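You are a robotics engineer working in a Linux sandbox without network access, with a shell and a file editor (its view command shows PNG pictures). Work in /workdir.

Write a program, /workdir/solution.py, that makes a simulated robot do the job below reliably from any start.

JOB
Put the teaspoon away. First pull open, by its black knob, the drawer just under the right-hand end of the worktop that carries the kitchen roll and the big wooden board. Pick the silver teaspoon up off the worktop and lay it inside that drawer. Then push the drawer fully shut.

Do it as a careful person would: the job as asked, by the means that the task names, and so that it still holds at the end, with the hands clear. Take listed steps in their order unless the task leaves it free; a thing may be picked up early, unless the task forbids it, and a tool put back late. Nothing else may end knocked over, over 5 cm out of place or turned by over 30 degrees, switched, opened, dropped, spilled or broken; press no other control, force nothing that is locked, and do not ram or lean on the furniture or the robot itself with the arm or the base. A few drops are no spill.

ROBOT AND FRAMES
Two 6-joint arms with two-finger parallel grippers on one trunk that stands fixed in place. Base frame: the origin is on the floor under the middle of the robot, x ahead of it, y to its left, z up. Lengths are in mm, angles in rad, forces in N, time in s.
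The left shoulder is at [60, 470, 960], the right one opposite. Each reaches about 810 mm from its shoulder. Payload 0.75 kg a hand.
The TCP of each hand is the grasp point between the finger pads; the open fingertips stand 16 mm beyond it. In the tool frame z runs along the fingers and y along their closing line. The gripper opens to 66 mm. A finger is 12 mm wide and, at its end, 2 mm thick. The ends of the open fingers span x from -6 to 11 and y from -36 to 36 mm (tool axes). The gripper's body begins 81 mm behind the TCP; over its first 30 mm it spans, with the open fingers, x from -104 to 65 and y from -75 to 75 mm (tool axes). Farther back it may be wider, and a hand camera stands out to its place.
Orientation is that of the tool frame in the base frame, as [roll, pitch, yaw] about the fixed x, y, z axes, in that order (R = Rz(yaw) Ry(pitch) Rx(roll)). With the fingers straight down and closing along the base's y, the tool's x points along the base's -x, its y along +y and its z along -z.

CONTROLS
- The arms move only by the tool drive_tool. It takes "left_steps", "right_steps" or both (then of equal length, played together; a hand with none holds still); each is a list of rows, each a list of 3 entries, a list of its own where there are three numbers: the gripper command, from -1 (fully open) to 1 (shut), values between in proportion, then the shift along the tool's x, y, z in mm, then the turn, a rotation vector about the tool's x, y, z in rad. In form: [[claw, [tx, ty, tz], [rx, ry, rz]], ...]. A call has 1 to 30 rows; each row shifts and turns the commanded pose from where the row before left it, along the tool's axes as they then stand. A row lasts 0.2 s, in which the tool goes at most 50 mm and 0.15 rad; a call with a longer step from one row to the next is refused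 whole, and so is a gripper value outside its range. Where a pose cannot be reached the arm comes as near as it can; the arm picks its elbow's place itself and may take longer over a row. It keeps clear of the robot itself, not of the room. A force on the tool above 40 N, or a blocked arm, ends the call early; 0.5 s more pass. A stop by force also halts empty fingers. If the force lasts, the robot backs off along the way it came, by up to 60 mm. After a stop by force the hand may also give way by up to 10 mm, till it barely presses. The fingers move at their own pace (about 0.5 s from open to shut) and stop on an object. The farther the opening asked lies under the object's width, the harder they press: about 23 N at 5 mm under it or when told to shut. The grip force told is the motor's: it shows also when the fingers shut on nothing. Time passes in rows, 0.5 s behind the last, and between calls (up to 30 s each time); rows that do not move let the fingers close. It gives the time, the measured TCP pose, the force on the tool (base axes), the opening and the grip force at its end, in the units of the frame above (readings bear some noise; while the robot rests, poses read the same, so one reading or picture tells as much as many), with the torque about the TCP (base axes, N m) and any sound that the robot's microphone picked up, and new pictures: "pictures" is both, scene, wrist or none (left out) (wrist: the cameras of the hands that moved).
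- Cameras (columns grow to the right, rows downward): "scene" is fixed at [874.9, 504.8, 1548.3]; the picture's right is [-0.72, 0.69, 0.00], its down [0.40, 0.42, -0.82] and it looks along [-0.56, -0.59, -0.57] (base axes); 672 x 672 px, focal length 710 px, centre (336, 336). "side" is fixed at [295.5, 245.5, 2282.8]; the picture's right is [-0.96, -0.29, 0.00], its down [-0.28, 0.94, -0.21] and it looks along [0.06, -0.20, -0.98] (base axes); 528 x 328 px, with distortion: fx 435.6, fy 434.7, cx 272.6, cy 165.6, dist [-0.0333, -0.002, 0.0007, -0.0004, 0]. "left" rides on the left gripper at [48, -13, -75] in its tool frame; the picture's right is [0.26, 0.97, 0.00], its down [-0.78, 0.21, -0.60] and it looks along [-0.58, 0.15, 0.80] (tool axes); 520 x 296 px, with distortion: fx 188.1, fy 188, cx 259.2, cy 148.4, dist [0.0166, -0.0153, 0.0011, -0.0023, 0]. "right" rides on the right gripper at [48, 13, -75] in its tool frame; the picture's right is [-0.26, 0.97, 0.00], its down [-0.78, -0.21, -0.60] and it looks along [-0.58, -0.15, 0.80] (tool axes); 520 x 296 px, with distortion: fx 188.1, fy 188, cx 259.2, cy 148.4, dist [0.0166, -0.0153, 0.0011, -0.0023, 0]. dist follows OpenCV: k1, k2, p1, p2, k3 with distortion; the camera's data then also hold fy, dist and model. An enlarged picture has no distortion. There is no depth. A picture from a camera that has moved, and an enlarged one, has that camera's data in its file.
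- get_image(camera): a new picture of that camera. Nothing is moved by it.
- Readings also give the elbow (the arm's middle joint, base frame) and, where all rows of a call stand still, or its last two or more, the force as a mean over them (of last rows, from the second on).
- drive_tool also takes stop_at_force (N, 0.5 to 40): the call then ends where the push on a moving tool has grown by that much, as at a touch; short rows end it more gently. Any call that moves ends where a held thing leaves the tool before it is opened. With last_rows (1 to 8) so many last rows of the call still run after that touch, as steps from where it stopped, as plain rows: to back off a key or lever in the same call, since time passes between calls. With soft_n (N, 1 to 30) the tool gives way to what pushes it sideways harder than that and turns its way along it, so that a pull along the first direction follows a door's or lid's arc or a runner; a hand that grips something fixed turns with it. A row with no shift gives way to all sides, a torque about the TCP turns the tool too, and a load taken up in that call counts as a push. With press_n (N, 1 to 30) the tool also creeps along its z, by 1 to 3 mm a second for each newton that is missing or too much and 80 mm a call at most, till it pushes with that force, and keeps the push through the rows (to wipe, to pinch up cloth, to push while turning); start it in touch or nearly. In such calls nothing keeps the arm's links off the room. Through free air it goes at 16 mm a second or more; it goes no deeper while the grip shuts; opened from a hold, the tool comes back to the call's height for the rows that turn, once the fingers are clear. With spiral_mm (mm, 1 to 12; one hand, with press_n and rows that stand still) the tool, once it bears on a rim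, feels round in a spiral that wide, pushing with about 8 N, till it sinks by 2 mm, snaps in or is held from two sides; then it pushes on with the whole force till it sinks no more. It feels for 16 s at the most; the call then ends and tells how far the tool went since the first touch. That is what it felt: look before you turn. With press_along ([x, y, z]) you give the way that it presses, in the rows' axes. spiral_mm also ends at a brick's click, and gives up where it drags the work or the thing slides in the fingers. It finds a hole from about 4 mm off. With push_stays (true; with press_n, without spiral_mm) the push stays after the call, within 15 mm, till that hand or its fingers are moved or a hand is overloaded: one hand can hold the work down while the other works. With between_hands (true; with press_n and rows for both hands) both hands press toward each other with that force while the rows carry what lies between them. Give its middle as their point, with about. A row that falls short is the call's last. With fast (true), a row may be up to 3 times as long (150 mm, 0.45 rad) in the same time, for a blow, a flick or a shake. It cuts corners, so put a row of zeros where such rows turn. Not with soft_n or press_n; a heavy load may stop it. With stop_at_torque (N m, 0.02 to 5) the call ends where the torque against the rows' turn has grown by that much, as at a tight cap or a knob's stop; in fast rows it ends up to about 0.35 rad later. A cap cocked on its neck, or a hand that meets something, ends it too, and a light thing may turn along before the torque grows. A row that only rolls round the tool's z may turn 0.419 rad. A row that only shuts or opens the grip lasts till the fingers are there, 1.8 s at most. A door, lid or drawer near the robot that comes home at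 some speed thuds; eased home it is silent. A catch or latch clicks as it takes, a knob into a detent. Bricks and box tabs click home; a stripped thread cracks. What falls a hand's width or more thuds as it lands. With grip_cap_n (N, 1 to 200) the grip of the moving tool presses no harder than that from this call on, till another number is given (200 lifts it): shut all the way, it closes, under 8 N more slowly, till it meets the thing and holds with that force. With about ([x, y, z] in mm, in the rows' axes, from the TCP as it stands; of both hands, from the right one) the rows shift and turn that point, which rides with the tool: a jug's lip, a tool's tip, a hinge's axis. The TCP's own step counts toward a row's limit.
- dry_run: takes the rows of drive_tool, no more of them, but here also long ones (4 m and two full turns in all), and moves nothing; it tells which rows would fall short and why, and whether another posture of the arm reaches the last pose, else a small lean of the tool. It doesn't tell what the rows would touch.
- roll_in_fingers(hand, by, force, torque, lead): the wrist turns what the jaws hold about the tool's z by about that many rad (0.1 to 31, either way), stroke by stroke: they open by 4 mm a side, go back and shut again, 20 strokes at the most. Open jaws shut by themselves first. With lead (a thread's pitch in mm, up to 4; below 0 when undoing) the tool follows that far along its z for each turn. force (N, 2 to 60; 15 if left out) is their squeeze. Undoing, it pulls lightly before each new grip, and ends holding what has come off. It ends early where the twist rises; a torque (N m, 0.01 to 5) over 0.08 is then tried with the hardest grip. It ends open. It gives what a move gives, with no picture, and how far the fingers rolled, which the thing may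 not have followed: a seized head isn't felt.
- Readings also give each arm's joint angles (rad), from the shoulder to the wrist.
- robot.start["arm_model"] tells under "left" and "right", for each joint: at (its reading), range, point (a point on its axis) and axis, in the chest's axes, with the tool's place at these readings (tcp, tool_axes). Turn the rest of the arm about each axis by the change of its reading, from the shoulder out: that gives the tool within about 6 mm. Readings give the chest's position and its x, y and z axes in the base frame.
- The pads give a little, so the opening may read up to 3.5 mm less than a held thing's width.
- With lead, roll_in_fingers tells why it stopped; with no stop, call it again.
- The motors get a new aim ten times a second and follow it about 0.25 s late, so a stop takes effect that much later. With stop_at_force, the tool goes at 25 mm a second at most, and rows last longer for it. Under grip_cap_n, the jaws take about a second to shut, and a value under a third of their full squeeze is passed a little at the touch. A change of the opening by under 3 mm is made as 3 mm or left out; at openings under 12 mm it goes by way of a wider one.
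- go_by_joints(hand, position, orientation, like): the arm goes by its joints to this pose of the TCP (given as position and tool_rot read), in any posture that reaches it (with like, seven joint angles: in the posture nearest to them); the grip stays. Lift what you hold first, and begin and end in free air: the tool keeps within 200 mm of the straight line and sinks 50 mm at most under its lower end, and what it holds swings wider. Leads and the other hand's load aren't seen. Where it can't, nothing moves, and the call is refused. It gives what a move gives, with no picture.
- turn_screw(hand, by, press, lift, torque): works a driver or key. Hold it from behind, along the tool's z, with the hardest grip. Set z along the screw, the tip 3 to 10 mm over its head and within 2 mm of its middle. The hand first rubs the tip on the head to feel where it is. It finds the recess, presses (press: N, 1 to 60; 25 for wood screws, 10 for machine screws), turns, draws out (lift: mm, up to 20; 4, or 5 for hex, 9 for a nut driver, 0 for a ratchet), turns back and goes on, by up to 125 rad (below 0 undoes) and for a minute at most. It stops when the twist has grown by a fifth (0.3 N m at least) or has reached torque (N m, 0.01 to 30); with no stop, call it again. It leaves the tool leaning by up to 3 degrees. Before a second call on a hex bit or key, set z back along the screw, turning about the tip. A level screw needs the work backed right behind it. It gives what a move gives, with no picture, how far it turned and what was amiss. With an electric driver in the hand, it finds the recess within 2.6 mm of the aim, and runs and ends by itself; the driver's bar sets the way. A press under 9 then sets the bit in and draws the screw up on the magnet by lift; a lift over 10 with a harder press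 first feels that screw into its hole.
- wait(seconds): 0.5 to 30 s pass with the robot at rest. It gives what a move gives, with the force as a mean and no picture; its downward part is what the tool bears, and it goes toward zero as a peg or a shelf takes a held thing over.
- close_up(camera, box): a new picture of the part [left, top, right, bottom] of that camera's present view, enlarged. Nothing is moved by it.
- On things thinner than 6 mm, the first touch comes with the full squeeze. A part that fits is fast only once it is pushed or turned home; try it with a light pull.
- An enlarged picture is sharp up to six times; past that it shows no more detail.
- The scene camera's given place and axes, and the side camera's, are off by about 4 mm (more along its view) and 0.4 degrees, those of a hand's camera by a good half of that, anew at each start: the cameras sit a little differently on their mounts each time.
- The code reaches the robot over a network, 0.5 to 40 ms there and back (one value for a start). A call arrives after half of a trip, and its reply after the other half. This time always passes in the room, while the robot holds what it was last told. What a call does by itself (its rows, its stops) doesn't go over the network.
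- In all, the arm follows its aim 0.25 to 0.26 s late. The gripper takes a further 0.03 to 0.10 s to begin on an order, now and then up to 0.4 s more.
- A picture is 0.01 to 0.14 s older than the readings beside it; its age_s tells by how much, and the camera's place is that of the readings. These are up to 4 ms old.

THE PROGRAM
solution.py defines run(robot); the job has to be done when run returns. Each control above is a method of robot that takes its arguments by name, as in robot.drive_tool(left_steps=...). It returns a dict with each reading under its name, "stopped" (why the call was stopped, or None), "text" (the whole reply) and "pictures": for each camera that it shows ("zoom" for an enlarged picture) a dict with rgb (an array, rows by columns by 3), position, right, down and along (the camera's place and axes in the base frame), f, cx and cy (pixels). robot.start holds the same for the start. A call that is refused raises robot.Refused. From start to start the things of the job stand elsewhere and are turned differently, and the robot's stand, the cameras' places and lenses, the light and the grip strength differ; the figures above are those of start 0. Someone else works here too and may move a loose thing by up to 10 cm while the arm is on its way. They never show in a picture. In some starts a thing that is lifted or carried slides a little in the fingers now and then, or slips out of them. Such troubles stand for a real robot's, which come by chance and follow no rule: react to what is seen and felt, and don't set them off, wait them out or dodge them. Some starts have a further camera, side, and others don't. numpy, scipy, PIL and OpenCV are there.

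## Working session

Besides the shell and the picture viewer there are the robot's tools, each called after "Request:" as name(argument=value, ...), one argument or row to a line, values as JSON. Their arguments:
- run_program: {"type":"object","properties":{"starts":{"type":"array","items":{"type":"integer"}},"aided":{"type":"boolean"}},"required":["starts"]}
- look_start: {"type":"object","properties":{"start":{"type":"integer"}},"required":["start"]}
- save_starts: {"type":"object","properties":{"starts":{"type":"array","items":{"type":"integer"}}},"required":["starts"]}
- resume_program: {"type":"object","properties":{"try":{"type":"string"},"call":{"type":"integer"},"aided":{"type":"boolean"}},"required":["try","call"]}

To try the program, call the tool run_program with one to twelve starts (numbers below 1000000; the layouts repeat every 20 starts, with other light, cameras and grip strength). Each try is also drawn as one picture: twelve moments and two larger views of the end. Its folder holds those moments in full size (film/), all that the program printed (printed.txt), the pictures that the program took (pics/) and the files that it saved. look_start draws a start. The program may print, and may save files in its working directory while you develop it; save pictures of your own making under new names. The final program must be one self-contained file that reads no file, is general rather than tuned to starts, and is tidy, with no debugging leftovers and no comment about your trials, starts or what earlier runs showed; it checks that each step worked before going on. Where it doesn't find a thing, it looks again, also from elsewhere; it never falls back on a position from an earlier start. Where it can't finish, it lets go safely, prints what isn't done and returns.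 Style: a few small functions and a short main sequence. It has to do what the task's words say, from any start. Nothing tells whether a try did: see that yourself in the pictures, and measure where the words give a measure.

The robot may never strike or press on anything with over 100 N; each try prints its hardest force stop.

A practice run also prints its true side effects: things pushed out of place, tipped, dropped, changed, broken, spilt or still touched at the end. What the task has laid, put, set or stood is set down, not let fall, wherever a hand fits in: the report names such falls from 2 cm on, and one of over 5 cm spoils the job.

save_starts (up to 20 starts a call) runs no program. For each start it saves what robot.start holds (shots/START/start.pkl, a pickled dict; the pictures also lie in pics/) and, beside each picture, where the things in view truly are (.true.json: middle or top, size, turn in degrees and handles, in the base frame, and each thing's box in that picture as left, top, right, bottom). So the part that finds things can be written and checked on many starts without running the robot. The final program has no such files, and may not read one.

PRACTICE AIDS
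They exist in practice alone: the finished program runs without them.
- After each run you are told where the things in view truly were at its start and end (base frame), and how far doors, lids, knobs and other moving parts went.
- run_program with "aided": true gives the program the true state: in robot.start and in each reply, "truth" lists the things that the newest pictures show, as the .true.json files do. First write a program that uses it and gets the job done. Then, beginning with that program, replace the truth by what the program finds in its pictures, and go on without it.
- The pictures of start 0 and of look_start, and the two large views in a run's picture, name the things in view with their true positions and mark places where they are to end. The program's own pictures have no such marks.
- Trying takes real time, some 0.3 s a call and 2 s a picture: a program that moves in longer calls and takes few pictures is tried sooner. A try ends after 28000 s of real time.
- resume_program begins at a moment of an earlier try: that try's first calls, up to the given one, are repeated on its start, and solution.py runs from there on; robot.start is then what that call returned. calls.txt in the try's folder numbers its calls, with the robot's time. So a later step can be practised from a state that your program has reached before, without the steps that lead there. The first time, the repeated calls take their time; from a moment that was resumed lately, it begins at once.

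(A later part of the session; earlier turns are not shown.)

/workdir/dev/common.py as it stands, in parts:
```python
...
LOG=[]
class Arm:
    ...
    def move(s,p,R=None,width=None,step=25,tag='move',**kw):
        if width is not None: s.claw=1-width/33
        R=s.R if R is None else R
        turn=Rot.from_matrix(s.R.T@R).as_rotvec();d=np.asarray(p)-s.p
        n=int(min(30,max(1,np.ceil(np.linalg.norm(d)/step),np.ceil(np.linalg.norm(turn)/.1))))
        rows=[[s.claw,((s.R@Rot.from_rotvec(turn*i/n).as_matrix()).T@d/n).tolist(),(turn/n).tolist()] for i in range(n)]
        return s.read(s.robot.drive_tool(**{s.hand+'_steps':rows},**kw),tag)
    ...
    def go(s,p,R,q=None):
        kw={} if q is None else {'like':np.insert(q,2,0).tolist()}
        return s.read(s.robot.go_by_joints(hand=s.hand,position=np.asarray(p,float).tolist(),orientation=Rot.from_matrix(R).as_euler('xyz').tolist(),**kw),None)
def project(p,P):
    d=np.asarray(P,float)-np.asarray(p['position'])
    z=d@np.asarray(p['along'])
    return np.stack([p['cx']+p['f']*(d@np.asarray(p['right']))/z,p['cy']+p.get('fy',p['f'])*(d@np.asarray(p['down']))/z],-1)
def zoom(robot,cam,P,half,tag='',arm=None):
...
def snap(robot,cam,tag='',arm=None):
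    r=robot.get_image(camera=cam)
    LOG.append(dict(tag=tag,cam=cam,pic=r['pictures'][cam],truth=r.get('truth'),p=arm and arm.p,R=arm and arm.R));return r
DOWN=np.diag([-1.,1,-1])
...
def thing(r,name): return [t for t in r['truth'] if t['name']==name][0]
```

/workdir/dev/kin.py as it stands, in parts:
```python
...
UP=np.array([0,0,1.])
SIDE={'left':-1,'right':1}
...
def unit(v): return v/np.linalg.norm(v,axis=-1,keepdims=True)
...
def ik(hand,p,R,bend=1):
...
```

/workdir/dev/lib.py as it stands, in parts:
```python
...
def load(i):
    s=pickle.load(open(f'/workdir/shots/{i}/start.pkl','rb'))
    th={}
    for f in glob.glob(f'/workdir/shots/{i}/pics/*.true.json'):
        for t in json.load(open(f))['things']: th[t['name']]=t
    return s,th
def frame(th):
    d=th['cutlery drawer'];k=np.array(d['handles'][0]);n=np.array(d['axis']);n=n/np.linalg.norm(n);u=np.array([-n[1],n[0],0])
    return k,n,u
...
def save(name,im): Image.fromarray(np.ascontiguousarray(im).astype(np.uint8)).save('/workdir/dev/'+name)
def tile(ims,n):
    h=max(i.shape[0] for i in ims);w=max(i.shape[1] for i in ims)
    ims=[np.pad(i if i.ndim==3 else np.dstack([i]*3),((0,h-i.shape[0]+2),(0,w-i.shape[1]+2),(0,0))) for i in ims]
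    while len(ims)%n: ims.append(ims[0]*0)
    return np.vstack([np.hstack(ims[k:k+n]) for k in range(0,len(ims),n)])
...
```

View /workdir/dev/a.png

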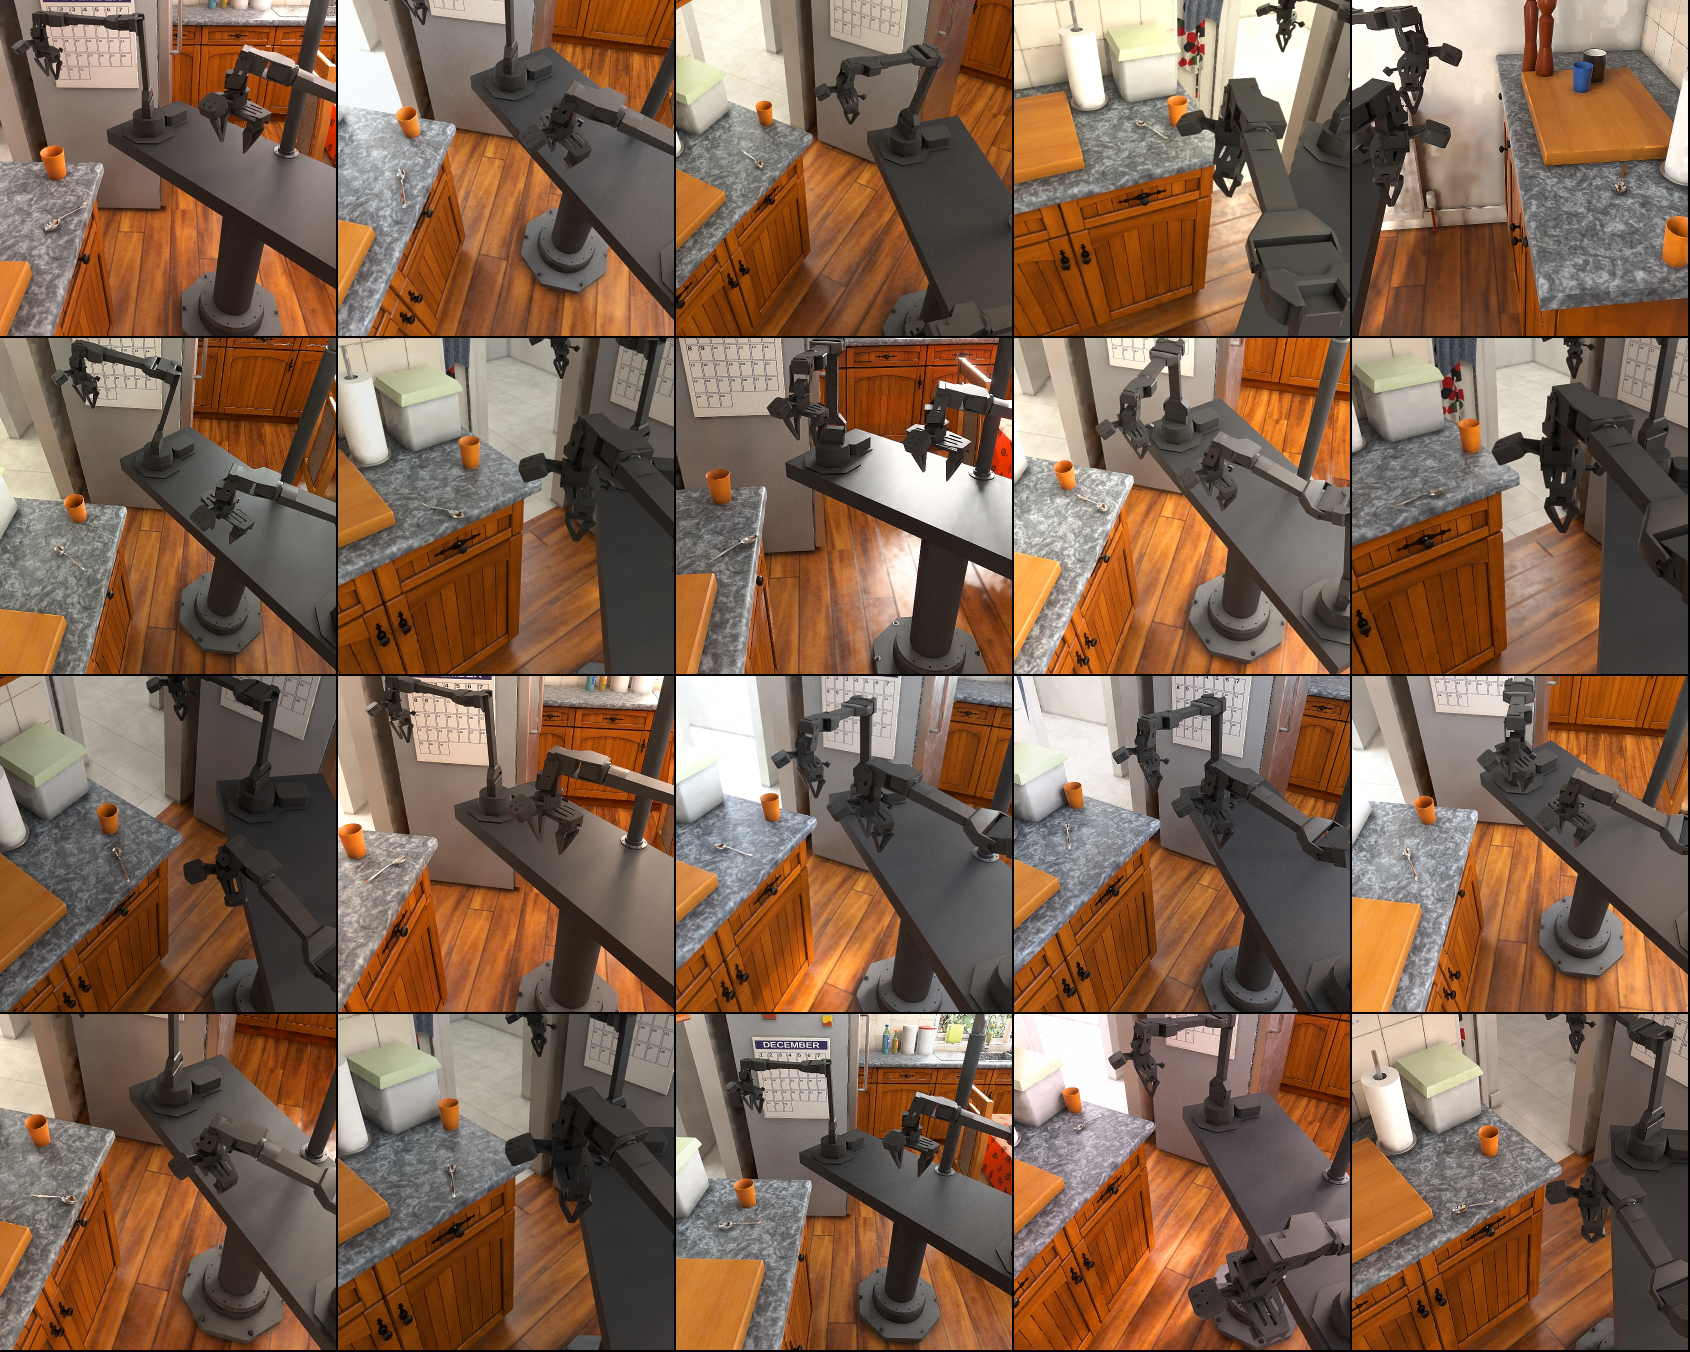

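```bash
cd /workdir/dev; cat > t4.py <<'E'
from lib import *
for i in range(40):
    s,th=load(i);k,n,u=frame(th);p=s['pictures']['scene'];B=np.array([u,n,[0,0,1]]).T
    c=[project(p,k+a*u+b*n+[0,0,125]).round().astype(int).tolist() for a,b in((287,10),(-150,10),(287,-350),(-150,-350))]
    print(i,np.round(p['position']),((p['position']-k)@B).round(),round(p['f']),c,np.round(s['left_position']),np.round(s['right_position']))
E
python t4.py
cat > e15.py <<'E'
def run(robot):
    try: main(robot)
    finally: pickle.dump(LOG,open('log.pkl','wb'))
def main(robot):
    d=thing(robot.start,'cutlery drawer');k=np.array(d['handles'][0]);n=unit(np.array(d['axis']));u=np.cross(UP,n)
    L=Arm(robot,'left');a=Arm(robot,'right')
    for h in(L,a):
        h.move(h.p+UP*60,tag=None);h.go([250,-470*SIDE[h.hand],1150],DOWN)
    r=snap(robot,'scene','parked')
    for uu,nn in((180,-90),(-40,-90),(180,-280),(-40,-280)):
        zoom(robot,'scene',k+uu*u+nn*n+UP*125,140,'tile')
    sp=thing(r,'teaspoon');c=np.array(sp['centre'])
    zoom(robot,'scene',c,90,'spoon')
    sh=np.array([60,-470,0]);rad=(c-sh)*[1,1,0];rr=np.linalg.norm(rad);rad/=rr
    if rr>720:return
    lean=np.radians(35);z=rad*np.sin(lean)-UP*np.cos(lean);y=-np.cross(UP,rad);R=np.stack([np.cross(y,z),y,z],-1)
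    for h,back in((230,130),(130,70)):
        p=c+UP*h-rad*back
        if h==230:a.go(p,R,ik('right',p,R)[0])
        a.move(p,R,tag=None)
        snap(robot,'right','over%d'%h,a);zoom(robot,'right',c,130,'overz%d'%h,a)
E
cat kin.py common.py e15.py > ../solution.py
```

```text
0 [ 875.  505. 1548.] [-640.  242.  763.] 710 [[204, 327], [134, 554], [-19, 324], [-192, 548]] [ 274.   97. 1116.] [ 302. -743. 1066.]
1 [ 673.  452. 1714.] [-460.  347.  930.] 663 [[240, 252], [137, 484], [46, 220], [-107, 431]] [ 278.   86. 1075.] [ 300. -745. 1063.]
2 [ 667.  783. 2144.] [-840.  785. 1359.] 923 [[284, 268], [146, 417], [140, 211], [-9, 340]] [ 396.  470. 1097.] [ 317. -421. 1102.]
3 [ 135.  649. 1599.] [-169.  766.  814.] 722 [[445, 299], [160, 367], [359, 188], [124, 232]] [ 266.  117. 1099.] [ 337. -708. 1062.]
4 [ 444. -827. 1591.] [862. 109. 806.] 923 [[375, 598], [328, 339], [743, 566], [591, 323]] [ 303.  185. 1114.] [ 277.  -84. 1064.]
5 [ 712.  407. 1755.] [-456.  237.  970.] 636 [[251, 342], [189, 585], [57, 327], [-70, 559]] [ 271.  103. 1075.] [ 242. -668. 1114.]
6 [ 335.  664. 1550.] [-371.  685.  765.] 752 [[411, 287], [145, 410], [278, 198], [39, 280]] [ 272.  101. 1075.] [ 326. -720. 1092.]
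7 [1136.  501. 1583.] [-872.  154.  798.] 868 [[182, 300], [155, 500], [-60, 310], [-183, 518]] [ 283.   63. 1074.] [ 351. -306. 1077.]
8 [ 796.  830. 2051.] [-815.  476. 1266.] 923 [[231, 276], [137, 477], [45, 243], [-83, 429]] [ 267.  114. 1106.] [ 353. -224. 1076.]
9 [ 233.  661. 1483.] [-247.  806.  698.] 802 [[338, 272], [20, 382], [220, 181], [-52, 252]] [ 270.  107. 1076.] [ 322. -724. 1064.]
10 [ 496.  691. 2040.] [-504.  591. 1255.] 916 [[365, 313], [173, 496], [206, 217], [9, 368]] [ 282.   68. 1074.] [ 310. -735. 1063.]
11 [ 745.  579. 1528.] [-601.  386.  743.] 708 [[203, 324], [70, 541], [-4, 303], [-218, 497]] [ 276.   91. 1075.] [ 290. -754. 1100.]
12 [ 601.  775. 1623.] [-688.  576.  838.] 719 [[287, 286], [137, 436], [130, 244], [-47, 367]] [ 276.   89. 1075.] [ 350. -230. 1076.]
13 [ 581.  761. 1662.] [-614.  580.  877.] 706 [[295, 291], [137, 449], [143, 243], [-37, 369]] [ 281.   72. 1075.] [ 382. -256. 1076.]
14 [ 815.  489. 1833.] [-637.  272. 1048.] 713 [[258, 270], [199, 479], [71, 254], [-36, 452]] [ 287.   48. 1074.] [ 304. -183. 1127.]
15 [ 726.  654. 1974.] [-691.  452. 1190.] 923 [[237, 227], [127, 452], [35, 186], [-111, 392]] [ 276.   89. 1075.] [ 283. -755. 1106.]
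16 [ 383.  616. 1591.] [-421.  618.  806.] 774 [[389, 283], [139, 436], [236, 195], [-2, 303]] [ 272.  100. 1110.] [ 289. -753. 1063.]
17 [ 909.  487. 1557.] [-652.  154.  772.] 581 [[273, 328], [238, 511], [92, 326], [-25, 506]] [ 271.  105. 1108.] [ 305. -740. 1063.]
18 [ 588.  705. 1718.] [-679.  636.  932.] 707 [[281, 217], [138, 361], [134, 171], [-27, 291]] [ 396.  470. 1098.] [ 380. -352. 1102.]
19 [ 373.  790. 1957.] [-488.  748. 1172.] 918 [[423, 309], [195, 445], [290, 201], [74, 306]] [ 276.   90. 1075.] [ 328. -719. 1097.]
20 [ 507.  747. 1634.] [-552.  673.  850.] 824 [[268, 263], [54, 434], [100, 199], [-127, 333]] [ 274.   97. 1074.] [ 354. -223. 1076.]
21 [ 398.  796. 1546.] [-509.  785.  761.] 856 [[286, 277], [29, 419], [132, 209], [-118, 312]] [ 280.   79. 1099.] [ 355. -222. 1076.]
22 [ 763.  606. 1815.] [-783.  592. 1030.] 719 [[216, 186], [112, 342], [61, 156], [-72, 296]] [ 397.  470. 1135.] [ 289. -426. 1140.]
23 [ 740.  701. 2022.] [-634.  376. 1238.] 846 [[278, 268], [184, 486], [90, 228], [-36, 428]] [ 265.  117. 1076.] [ 336. -708. 1061.]
24 [ 232. -723. 1652.] [758. 321. 867.] 693 [[497, 533], [400, 325], [748, 485], [589, 299]] [ 269.  109. 1064.] [ 280.  -72. 1064.]
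25 [ 639.  639. 1533.] [-569.  453.  748.] 623 [[263, 293], [121, 467], [97, 260], [-90, 404]] [ 277.   86. 1114.] [ 307. -738. 1066.]
26 [ 309.  646. 1572.] [-340.  691.  786.] 762 [[416, 281], [142, 401], [285, 184], [43, 265]] [ 262.  125. 1076.] [ 325. -720. 1064.]
27 [ 616.  357. 1742.] [-403.  420.  957.] 676 [[247, 223], [112, 450], [62, 172], [-107, 371]] [ 290.   22. 1074.] [ 251. -774. 1094.]
28 [ 751.  614. 1513.] [-630.  355.  728.] 721 [[203, 305], [83, 520], [-12, 288], [-218, 484]] [ 278.   85. 1101.] [ 308. -738. 1061.]
29 [ 456. 1025. 1843.] [-662.  905. 1058.] 923 [[296, 267], [94, 401], [157, 196], [-44, 302]] [ 279.   81. 1075.] [ 311. -171. 1076.]
30 [ 574.  694. 2028.] [-561.  537. 1243.] 923 [[349, 241], [178, 440], [174, 156], [-9, 326]] [ 272.  101. 1075.] [ 244. -665. 1120.]
31 [ 692.  718. 1638.] [-662.  522.  853.] 852 [[210, 286], [46, 496], [6, 247], [-208, 426]] [ 280.   78. 1074.] [ 287. -208. 1154.]
32 [ 117.  762. 1935.] [-337.  910. 1150.] 923 [[376, 297], [123, 405], [270, 184], [42, 265]] [ 273.   98. 1105.] [ 231. -678. 1123.]
33 [ 884.  635. 1707.] [-739.  276.  922.] 677 [[277, 296], [215, 475], [102, 280], [-15, 447]] [ 278.   86. 1110.] [ 304. -182. 1076.]
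34 [ 931.  600. 1663.] [-798.  269.  878.] 725 [[252, 300], [192, 480], [63, 290], [-60, 461]] [ 289.   27. 1073.] [ 282. -214. 1148.]
35 [ 891.  565. 1722.] [-745.  273.  937.] 822 [[212, 284], [149, 505], [-7, 275], [-140, 491]] [ 283.   63. 1074.] [ 287. -209. 1125.]
36 [ 753.  499. 1855.] [-600.  273. 1070.] 808 [[215, 256], [158, 503], [-3, 244], [-116, 484]] [ 278.   84. 1103.] [ 304. -181. 1108.]
37 [ 837.  775. 2085.] [-805.  409. 1300.] 909 [[282, 261], [196, 460], [99, 225], [-19, 409]] [ 283.   66. 1074.] [ 352. -225. 1076.]
38 [ 300.  557. 1845.] [-372.  735. 1060.] 877 [[317, 270], [73, 431], [175, 167], [-59, 291]] [ 300.  470. 1156.] [ 313. -279. 1160.]
39 [ 337.  572. 1676.] [-307.  619.  891.] 720 [[434, 289], [180, 412], [311, 180], [85, 266]] [ 269.  109. 1076.] [ 328. -719. 1066.]
```

Request:
run_program(
  starts=[0,1,2,3,4,5,6,7,8,9,10,11],
  aided=true,
)

```text
start 0: the program crashed; ended at 6 s after 11 calls; force stops 0; side effects: none; picture: runs/021_start0/film.png
truly, at the start (base frame, mm): cutlery drawer middle [745.0, -272.0, 763.0], slid to 0.0 (shut 0.0, open 410.0); teaspoon middle [598.0, -169.0, 917.0], turned 12.0 degrees; magnetic planner middle [-40.0, -988.0, 1070.0], turned 135.0 degrees
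truly, at the end (base frame, mm): cutlery drawer middle [745.0, -272.0, 763.0], slid to 0.0 (shut 0.0, open 410.0); teaspoon middle [598.0, -169.0, 917.0], turned 12.0 degrees; toddler beaker middle [525.0, -355.0, 953.0], turned -135.0 degrees
truly, parts that move: cutlery drawer slides from 0 (shut) to 410 (open) mm: 0 at the start, 0 to 0 on the way, 0 at the end
Traceback (most recent call last):
  File "solution.py", line 74, in run
    try: main(robot)
         ~~~~^^^^^^^
  File "solution.py", line 91, in main
    if h==230:a.go(p,R,ik('right',p,R)[0])
              ~~~~^^^^^^^^^^^^^^^^^^^^^^^^
  File "solution.py", line 51, in go
    return s.read(s.robot.go_by_joints(hand=s.hand,position=np.asarray(p,float).tolist(),orientation=Rot.from_matrix(R).as_euler('xyz').tolist(),**kw),None)
                  ~~~~~~~~~~~~~~~~~~~~^^^^^^^^^^^^^^^^^^^^^^^^^^^^^^^^^^^^^^^^^^^^^^^^^^^^^^^^^^^^^^^^^^^^^^^^^^^^^^^^^^^^^^^^^^^^^^^^^^^^^^^^^^^^^^^^
Refused: it found no way there; nothing moved

start 1: the program crashed; ended at 6 s after 11 calls; force stops 0; side effects: none; picture: runs/021_start1/film.png
truly, at the start (base frame, mm): cutlery drawer middle [745.0, -272.0, 763.0], slid to 0.0 (shut 0.0, open 410.0); teaspoon middle [634.0, -160.0, 917.0], turned -109.0 degrees; magnetic planner middle [-40.0, -988.0, 1070.0], turned 135.0 degrees
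truly, at the end (base frame, mm): cutlery drawer middle [745.0, -272.0, 763.0], slid to 0.0 (shut 0.0, open 410.0); teaspoon middle [634.0, -160.0, 917.0], turned -109.0 degrees; toddler beaker middle [524.0, -354.0, 953.0], turned -135.0 degrees
truly, parts that move: cutlery drawer slides from 0 (shut) to 410 (open) mm: 0 at the start, 0 to 0 on the way, 0 at the end
Traceback (most recent call last):
  File "solution.py", line 74, in run
    try: main(robot)
         ~~~~^^^^^^^
  File "solution.py", line 91, in main
    if h==230:a.go(p,R,ik('right',p,R)[0])
              ~~~~^^^^^^^^^^^^^^^^^^^^^^^^
  File "solution.py", line 51, in go
    return s.read(s.robot.go_by_joints(hand=s.hand,position=np.asarray(p,float).tolist(),orientation=Rot.from_matrix(R).as_euler('xyz').tolist(),**kw),None)
                  ~~~~~~~~~~~~~~~~~~~~^^^^^^^^^^^^^^^^^^^^^^^^^^^^^^^^^^^^^^^^^^^^^^^^^^^^^^^^^^^^^^^^^^^^^^^^^^^^^^^^^^^^^^^^^^^^^^^^^^^^^^^^^^^^^^^^
Refused: it found no way there; nothing moved

start 2: the program crashed; ended at 5 s after 11 calls; force stops 0; side effects: none; picture: runs/021_start2/film.png
truly, at the start (base frame, mm): cutlery drawer middle [781.0, -519.0, 763.0], slid to 0.0 (shut 0.0, open 410.0); teaspoon middle [671.0, -483.0, 917.0], turned 118.0 degrees; toddler beaker middle [588.0, -684.0, 953.0], turned -135.0 degrees
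truly, at the end (base frame, mm): cutlery drawer middle [781.0, -519.0, 763.0], slid to 0.0 (shut 0.0, open 410.0); teaspoon middle [671.0, -483.0, 917.0], turned 118.0 degrees; toddler beaker middle [588.0, -684.0, 953.0], turned -135.0 degrees
truly, parts that move: cutlery drawer slides from 0 (shut) to 410 (open) mm: 0 at the start, 0 to 0 on the way, 0 at the end
Traceback (most recent call last):
  File "solution.py", line 74, in run
    try: main(robot)
         ~~~~^^^^^^^
  File "solution.py", line 91, in main
    if h==230:a.go(p,R,ik('right',p,R)[0])
              ~~~~^^^^^^^^^^^^^^^^^^^^^^^^
  File "solution.py", line 51, in go
    return s.read(s.robot.go_by_joints(hand=s.hand,position=np.asarray(p,float).tolist(),orientation=Rot.from_matrix(R).as_euler('xyz').tolist(),**kw),None)
                  ~~~~~~~~~~~~~~~~~~~~^^^^^^^^^^^^^^^^^^^^^^^^^^^^^^^^^^^^^^^^^^^^^^^^^^^^^^^^^^^^^^^^^^^^^^^^^^^^^^^^^^^^^^^^^^^^^^^^^^^^^^^^^^^^^^^^
Refused: it found no way there; nothing moved

start 3: the program crashed; ended at 6 s after 11 calls; force stops 0; side effects: none; picture: runs/021_start3/film.png
truly, at the start (base frame, mm): cutlery drawer middle [710.0, -165.0, 763.0], slid to 0.0 (shut 0.0, open 410.0); teaspoon middle [628.0, -199.0, 917.0], turned -14.0 degrees; magnetic planner middle [-75.0, -882.0, 1070.0], turned 135.0 degrees
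truly, at the end (base frame, mm): cutlery drawer middle [710.0, -165.0, 763.0], slid to 0.0 (shut 0.0, open 410.0); teaspoon middle [628.0, -199.0, 917.0], turned -14.0 degrees; toddler beaker middle [570.0, -278.0, 953.0], turned -135.0 degrees
truly, parts that move: cutlery drawer slides from 0 (shut) to 410 (open) mm: 0 at the start, 0 to 0 on the way, 0 at the end
Traceback (most recent call last):
  File "solution.py", line 74, in run
    try: main(robot)
         ~~~~^^^^^^^
  File "solution.py", line 91, in main
    if h==230:a.go(p,R,ik('right',p,R)[0])
              ~~~~^^^^^^^^^^^^^^^^^^^^^^^^
  File "solution.py", line 51, in go
    return s.read(s.robot.go_by_joints(hand=s.hand,position=np.asarray(p,float).tolist(),orientation=Rot.from_matrix(R).as_euler('xyz').tolist(),**kw),None)
                  ~~~~~~~~~~~~~~~~~~~~^^^^^^^^^^^^^^^^^^^^^^^^^^^^^^^^^^^^^^^^^^^^^^^^^^^^^^^^^^^^^^^^^^^^^^^^^^^^^^^^^^^^^^^^^^^^^^^^^^^^^^^^^^^^^^^^
Refused: it found no way there; nothing moved

start 4: the program ran to its end; ended at 6 s after 10 calls; force stops 0; side effects: none; picture: runs/021_start4/film.png
truly, at the start (base frame, mm): cutlery drawer middle [769.0, 35.0, 763.0], slid to 0.0 (shut 0.0, open 410.0); teaspoon middle [806.0, 102.0, 917.0], turned -113.0 degrees
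truly, at the end (base frame, mm): cutlery drawer middle [769.0, 35.0, 763.0], slid to 0.0 (shut 0.0, open 410.0); teaspoon middle [806.0, 102.0, 917.0], turned -113.0 degrees
truly, parts that move: cutlery drawer slides from 0 (shut) to 410 (open) mm: 0 at the start, 0 to 0 on the way, 0 at the end

start 5: the program crashed; ended at 6 s after 11 calls; force stops 0; side effects: none; picture: runs/021_start5/film.png
truly, at the start (base frame, mm): cutlery drawer middle [710.0, -236.0, 763.0], slid to 0.0 (shut 0.0, open 410.0); teaspoon middle [612.0, -203.0, 917.0], turned -77.0 degrees; magnetic planner middle [-75.0, -952.0, 1070.0], turned 135.0 degrees
truly, at the end (base frame, mm): cutlery drawer middle [710.0, -236.0, 763.0], slid to 0.0 (shut 0.0, open 410.0); teaspoon middle [612.0, -203.0, 917.0], turned -77.0 degrees; toddler beaker middle [508.0, -339.0, 953.0], turned -135.0 degrees
truly, parts that move: cutlery drawer slides from 0 (shut) to 410 (open) mm: 0 at the start, 0 to 0 on the way, 0 at the end
Traceback (most recent call last):
  File "solution.py", line 74, in run
    try: main(robot)
         ~~~~^^^^^^^
  File "solution.py", line 91, in main
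    if h==230:a.go(p,R,ik('right',p,R)[0])
              ~~~~^^^^^^^^^^^^^^^^^^^^^^^^
  File "solution.py", line 51, in go
    return s.read(s.robot.go_by_joints(hand=s.hand,position=np.asarray(p,float).tolist(),orientation=Rot.from_matrix(R).as_euler('xyz').tolist(),**kw),None)
                  ~~~~~~~~~~~~~~~~~~~~^^^^^^^^^^^^^^^^^^^^^^^^^^^^^^^^^^^^^^^^^^^^^^^^^^^^^^^^^^^^^^^^^^^^^^^^^^^^^^^^^^^^^^^^^^^^^^^^^^^^^^^^^^^^^^^^
Refused: it found no way there; nothing moved

start 6: the program crashed; ended at 6 s after 11 calls; force stops 0; side effects: none; picture: runs/021_start6/film.png
truly, at the start (base frame, mm): cutlery drawer middle [710.0, -236.0, 763.0], slid to 0.0 (shut 0.0, open 410.0); teaspoon middle [607.0, -92.0, 917.0], turned 160.0 degrees
truly, at the end (base frame, mm): cutlery drawer middle [710.0, -236.0, 763.0], slid to 0.0 (shut 0.0, open 410.0); teaspoon middle [607.0, -92.0, 917.0], turned 160.0 degrees; toddler beaker middle [581.0, -338.0, 953.0], turned -135.0 degrees
truly, parts that move: cutlery drawer slides from 0 (shut) to 410 (open) mm: 0 at the start, 0 to 0 on the way, 0 at the end
Traceback (most recent call last):
  File "solution.py", line 74, in run
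    try: main(robot)
         ~~~~^^^^^^^
  File "solution.py", line 91, in main
    if h==230:a.go(p,R,ik('right',p,R)[0])
              ~~~~^^^^^^^^^^^^^^^^^^^^^^^^
  File "solution.py", line 51, in go
    return s.read(s.robot.go_by_joints(hand=s.hand,position=np.asarray(p,float).tolist(),orientation=Rot.from_matrix(R).as_euler('xyz').tolist(),**kw),None)
                  ~~~~~~~~~~~~~~~~~~~~^^^^^^^^^^^^^^^^^^^^^^^^^^^^^^^^^^^^^^^^^^^^^^^^^^^^^^^^^^^^^^^^^^^^^^^^^^^^^^^^^^^^^^^^^^^^^^^^^^^^^^^^^^^^^^^^
Refused: it found no way there; nothing moved

start 7: the program crashed; ended at 6 s after 11 calls; force stops 0; side effects: none; picture: runs/021_start7/film.png
truly, at the start (base frame, mm): cutlery drawer middle [781.0, -378.0, 763.0], slid to 0.0 (shut 0.0, open 410.0); teaspoon middle [679.0, -245.0, 917.0], turned 170.0 degrees; toddler beaker middle [556.0, -457.0, 953.0], turned -135.0 degrees
truly, at the end (base frame, mm): cutlery drawer middle [781.0, -378.0, 763.0], slid to 0.0 (shut 0.0, open 410.0); teaspoon middle [679.0, -245.0, 917.0], turned 170.0 degrees; toddler beaker middle [556.0, -457.0, 953.0], turned -135.0 degrees
truly, parts that move: cutlery drawer slides from 0 (shut) to 410 (open) mm: 0 at the start, 0 to 0 on the way, 0 at the end
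Traceback (most recent call last):
  File "solution.py", line 74, in run
    try: main(robot)
         ~~~~^^^^^^^
  File "solution.py", line 91, in main
    if h==230:a.go(p,R,ik('right',p,R)[0])
              ~~~~^^^^^^^^^^^^^^^^^^^^^^^^
  File "solution.py", line 51, in go
    return s.read(s.robot.go_by_joints(hand=s.hand,position=np.asarray(p,float).tolist(),orientation=Rot.from_matrix(R).as_euler('xyz').tolist(),**kw),None)
                  ~~~~~~~~~~~~~~~~~~~~^^^^^^^^^^^^^^^^^^^^^^^^^^^^^^^^^^^^^^^^^^^^^^^^^^^^^^^^^^^^^^^^^^^^^^^^^^^^^^^^^^^^^^^^^^^^^^^^^^^^^^^^^^^^^^^^
Refused: it found no way there; nothing moved

start 8: the program crashed; ended at 6 s after 11 calls; force stops 0; side effects: none; picture: runs/021_start8/film.png
truly, at the start (base frame, mm): cutlery drawer middle [710.0, -236.0, 763.0], slid to 0.0 (shut 0.0, open 410.0); teaspoon middle [528.0, -227.0, 917.0], turned 114.0 degrees; toddler beaker middle [566.0, -353.0, 953.0], turned -135.0 degrees
truly, at the end (base frame, mm): cutlery drawer middle [710.0, -236.0, 763.0], slid to 0.0 (shut 0.0, open 410.0); teaspoon middle [528.0, -227.0, 917.0], turned 114.0 degrees; toddler beaker middle [566.0, -353.0, 953.0], turned -135.0 degrees
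truly, parts that move: cutlery drawer slides from 0 (shut) to 410 (open) mm: 0 at the start, 0 to 0 on the way, 0 at the end
Traceback (most recent call last):
  File "solution.py", line 74, in run
    try: main(robot)
         ~~~~^^^^^^^
  File "solution.py", line 91, in main
    if h==230:a.go(p,R,ik('right',p,R)[0])
              ~~~~^^^^^^^^^^^^^^^^^^^^^^^^
  File "solution.py", line 51, in go
    return s.read(s.robot.go_by_joints(hand=s.hand,position=np.asarray(p,float).tolist(),orientation=Rot.from_matrix(R).as_euler('xyz').tolist(),**kw),None)
                  ~~~~~~~~~~~~~~~~~~~~^^^^^^^^^^^^^^^^^^^^^^^^^^^^^^^^^^^^^^^^^^^^^^^^^^^^^^^^^^^^^^^^^^^^^^^^^^^^^^^^^^^^^^^^^^^^^^^^^^^^^^^^^^^^^^^^
Refused: it found no way there; nothing moved

start 9: the program crashed; ended at 6 s after 11 calls; force stops 0; side effects: none; picture: runs/021_start9/film.png
truly, at the start (base frame, mm): cutlery drawer middle [781.0, -236.0, 763.0], slid to 0.0 (shut 0.0, open 410.0); teaspoon middle [647.0, -107.0, 917.0], turned -140.0 degrees; magnetic planner middle [-5.0, -952.0, 1070.0], turned 135.0 degrees; toddler beaker middle [595.0, -395.0, 953.0], turned -135.0 degrees
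truly, at the end (base frame, mm): cutlery drawer middle [781.0, -236.0, 763.0], slid to 0.0 (shut 0.0, open 410.0); teaspoon middle [647.0, -107.0, 917.0], turned -140.0 degrees; toddler beaker middle [595.0, -395.0, 953.0], turned -135.0 degrees
truly, parts that move: cutlery drawer slides from 0 (shut) to 410 (open) mm: 0 at the start, 0 to 0 on the way, 0 at the end
Traceback (most recent call last):
  File "solution.py", line 74, in run
    try: main(robot)
         ~~~~^^^^^^^
  File "solution.py", line 91, in main
    if h==230:a.go(p,R,ik('right',p,R)[0])
              ~~~~^^^^^^^^^^^^^^^^^^^^^^^^
  File "solution.py", line 51, in go
    return s.read(s.robot.go_by_joints(hand=s.hand,position=np.asarray(p,float).tolist(),orientation=Rot.from_matrix(R).as_euler('xyz').tolist(),**kw),None)
                  ~~~~~~~~~~~~~~~~~~~~^^^^^^^^^^^^^^^^^^^^^^^^^^^^^^^^^^^^^^^^^^^^^^^^^^^^^^^^^^^^^^^^^^^^^^^^^^^^^^^^^^^^^^^^^^^^^^^^^^^^^^^^^^^^^^^^
Refused: it found no way there; nothing moved

start 10: the program crashed; ended at 6 s after 11 calls; force stops 0; side effects: none; picture: runs/021_start10/film.png
truly, at the start (base frame, mm): cutlery drawer middle [710.0, -236.0, 763.0], slid to 0.0 (shut 0.0, open 410.0); teaspoon middle [553.0, -175.0, 917.0], turned -75.0 degrees; magnetic planner middle [-76.0, -952.0, 1070.0], turned 135.0 degrees
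truly, at the end (base frame, mm): cutlery drawer middle [710.0, -236.0, 763.0], slid to 0.0 (shut 0.0, open 410.0); teaspoon middle [553.0, -175.0, 917.0], turned -75.0 degrees; toddler beaker middle [586.0, -333.0, 953.0], turned -135.0 degrees
truly, parts that move: cutlery drawer slides from 0 (shut) to 410 (open) mm: 0 at the start, 0 to 0 on the way, 0 at the end
Traceback (most recent call last):
  File "solution.py", line 74, in run
    try: main(robot)
         ~~~~^^^^^^^
  File "solution.py", line 91, in main
    if h==230:a.go(p,R,ik('right',p,R)[0])
              ~~~~^^^^^^^^^^^^^^^^^^^^^^^^
  File "solution.py", line 51, in go
    return s.read(s.robot.go_by_joints(hand=s.hand,position=np.asarray(p,float).tolist(),orientation=Rot.from_matrix(R).as_euler('xyz').tolist(),**kw),None)
                  ~~~~~~~~~~~~~~~~~~~~^^^^^^^^^^^^^^^^^^^^^^^^^^^^^^^^^^^^^^^^^^^^^^^^^^^^^^^^^^^^^^^^^^^^^^^^^^^^^^^^^^^^^^^^^^^^^^^^^^^^^^^^^^^^^^^^
Refused: it found no way there; nothing moved

start 11: the program crashed; ended at 6 s after 11 calls; force stops 0; side effects: none; picture: runs/021_start11/film.png
truly, at the start (base frame, mm): cutlery drawer middle [745.0, -272.0, 763.0], slid to 0.0 (shut 0.0, open 410.0); teaspoon middle [576.0, -240.0, 917.0], turned -165.0 degrees; magnetic planner middle [-40.0, -988.0, 1070.0], turned 135.0 degrees
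truly, at the end (base frame, mm): cutlery drawer middle [745.0, -272.0, 763.0], slid to 0.0 (shut 0.0, open 410.0); teaspoon middle [576.0, -240.0, 917.0], turned -165.0 degrees; toddler beaker middle [619.0, -371.0, 953.0], turned -135.0 degrees
truly, parts that move: cutlery drawer slides from 0 (shut) to 410 (open) mm: 0 at the start, 0 to 0 on the way, 0 at the end
Traceback (most recent call last):
  File "solution.py", line 74, in run
    try: main(robot)
         ~~~~^^^^^^^
  File "solution.py", line 91, in main
    if h==230:a.go(p,R,ik('right',p,R)[0])
              ~~~~^^^^^^^^^^^^^^^^^^^^^^^^
  File "solution.py", line 51, in go
    return s.read(s.robot.go_by_joints(hand=s.hand,position=np.asarray(p,float).tolist(),orientation=Rot.from_matrix(R).as_euler('xyz').tolist(),**kw),None)
                  ~~~~~~~~~~~~~~~~~~~~^^^^^^^^^^^^^^^^^^^^^^^^^^^^^^^^^^^^^^^^^^^^^^^^^^^^^^^^^^^^^^^^^^^^^^^^^^^^^^^^^^^^^^^^^^^^^^^^^^^^^^^^^^^^^^^^
Refused: it found no way there; nothing moved
```

```bash
cd /workdir/dev; cat > t5.py <<'E'
from lib import *
ims=[];im2=[]
for i in range(12):
    L=pickle.load(open(f'../runs/021_start{i}/log.pkl','rb'))
    s,th=load(i);sp=th['teaspoon'];c=np.array(sp['centre']);y=np.radians(sp['yaw']);a=np.array([np.cos(y),np.sin(y),0]);b=np.cross(a,[0,0,1])
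    z=[e for e in L if e['tag']=='spoon'][0]['pic']
    ims.append(cv2.resize(z['rgb'],(400,400),interpolation=cv2.INTER_AREA))
save('a.png',tile(ims,4))
E
python t5.py; sed -i 's/y=-np.cross(UP,rad)/y=np.cross(UP,rad)/' e15.py; cat kin.py common.py e15.py > ../solution.py
```

```text
(no output)
```

View /workdir/dev/a.png

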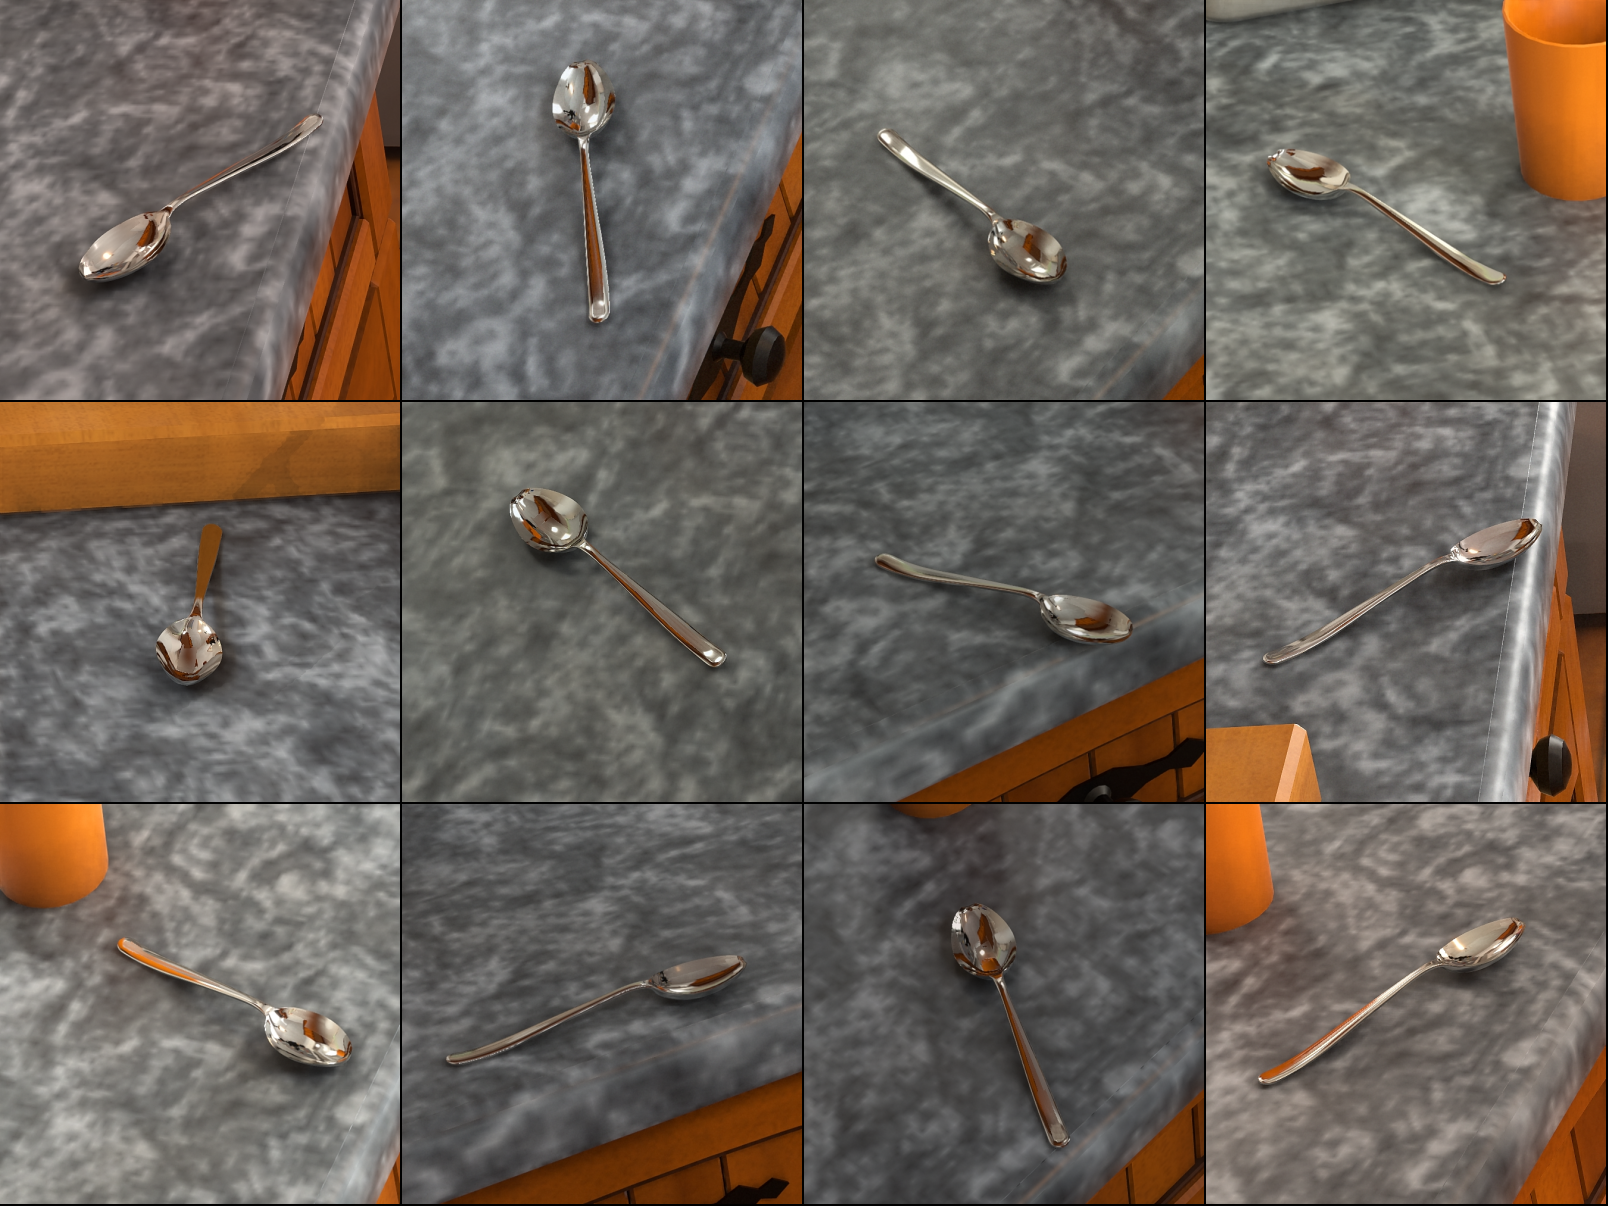

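Request:
run_program(
  starts=[12],
  aided=true,
)

```text
start 12: the program ran to its end; ended at 10 s after 17 calls; force stops 0; side effects: none; picture: runs/022_start12/film.png
truly, at the start (base frame, mm): cutlery drawer middle [675.0, -272.0, 763.0], slid to 0.0 (shut 0.0, open 410.0); teaspoon middle [622.0, -209.0, 917.0], turned -39.0 degrees; toddler beaker middle [467.0, -368.0, 953.0], turned -135.0 degrees
truly, at the end (base frame, mm): cutlery drawer middle [675.0, -272.0, 763.0], slid to 0.0 (shut 0.0, open 410.0); teaspoon middle [622.0, -209.0, 917.0], turned -39.0 degrees; toddler beaker middle [467.0, -368.0, 953.0], turned -135.0 degrees; kitchen roll middle [877.0, -368.0, 1048.0], turned -135.0 degrees; kitchen roll holder middle [877.0, -368.0, 1085.0], turned -135.0 degrees; food waste caddy lid middle [757.0, -559.0, 1096.0], turned -135.0 degrees; food waste caddy middle [757.0, -559.0, 994.0], turned -135.0 degrees
truly, parts that move: cutlery drawer slides from 0 (shut) to 410 (open) mm: 0 at the start, 0 to 0 on the way, 0 at the end
```

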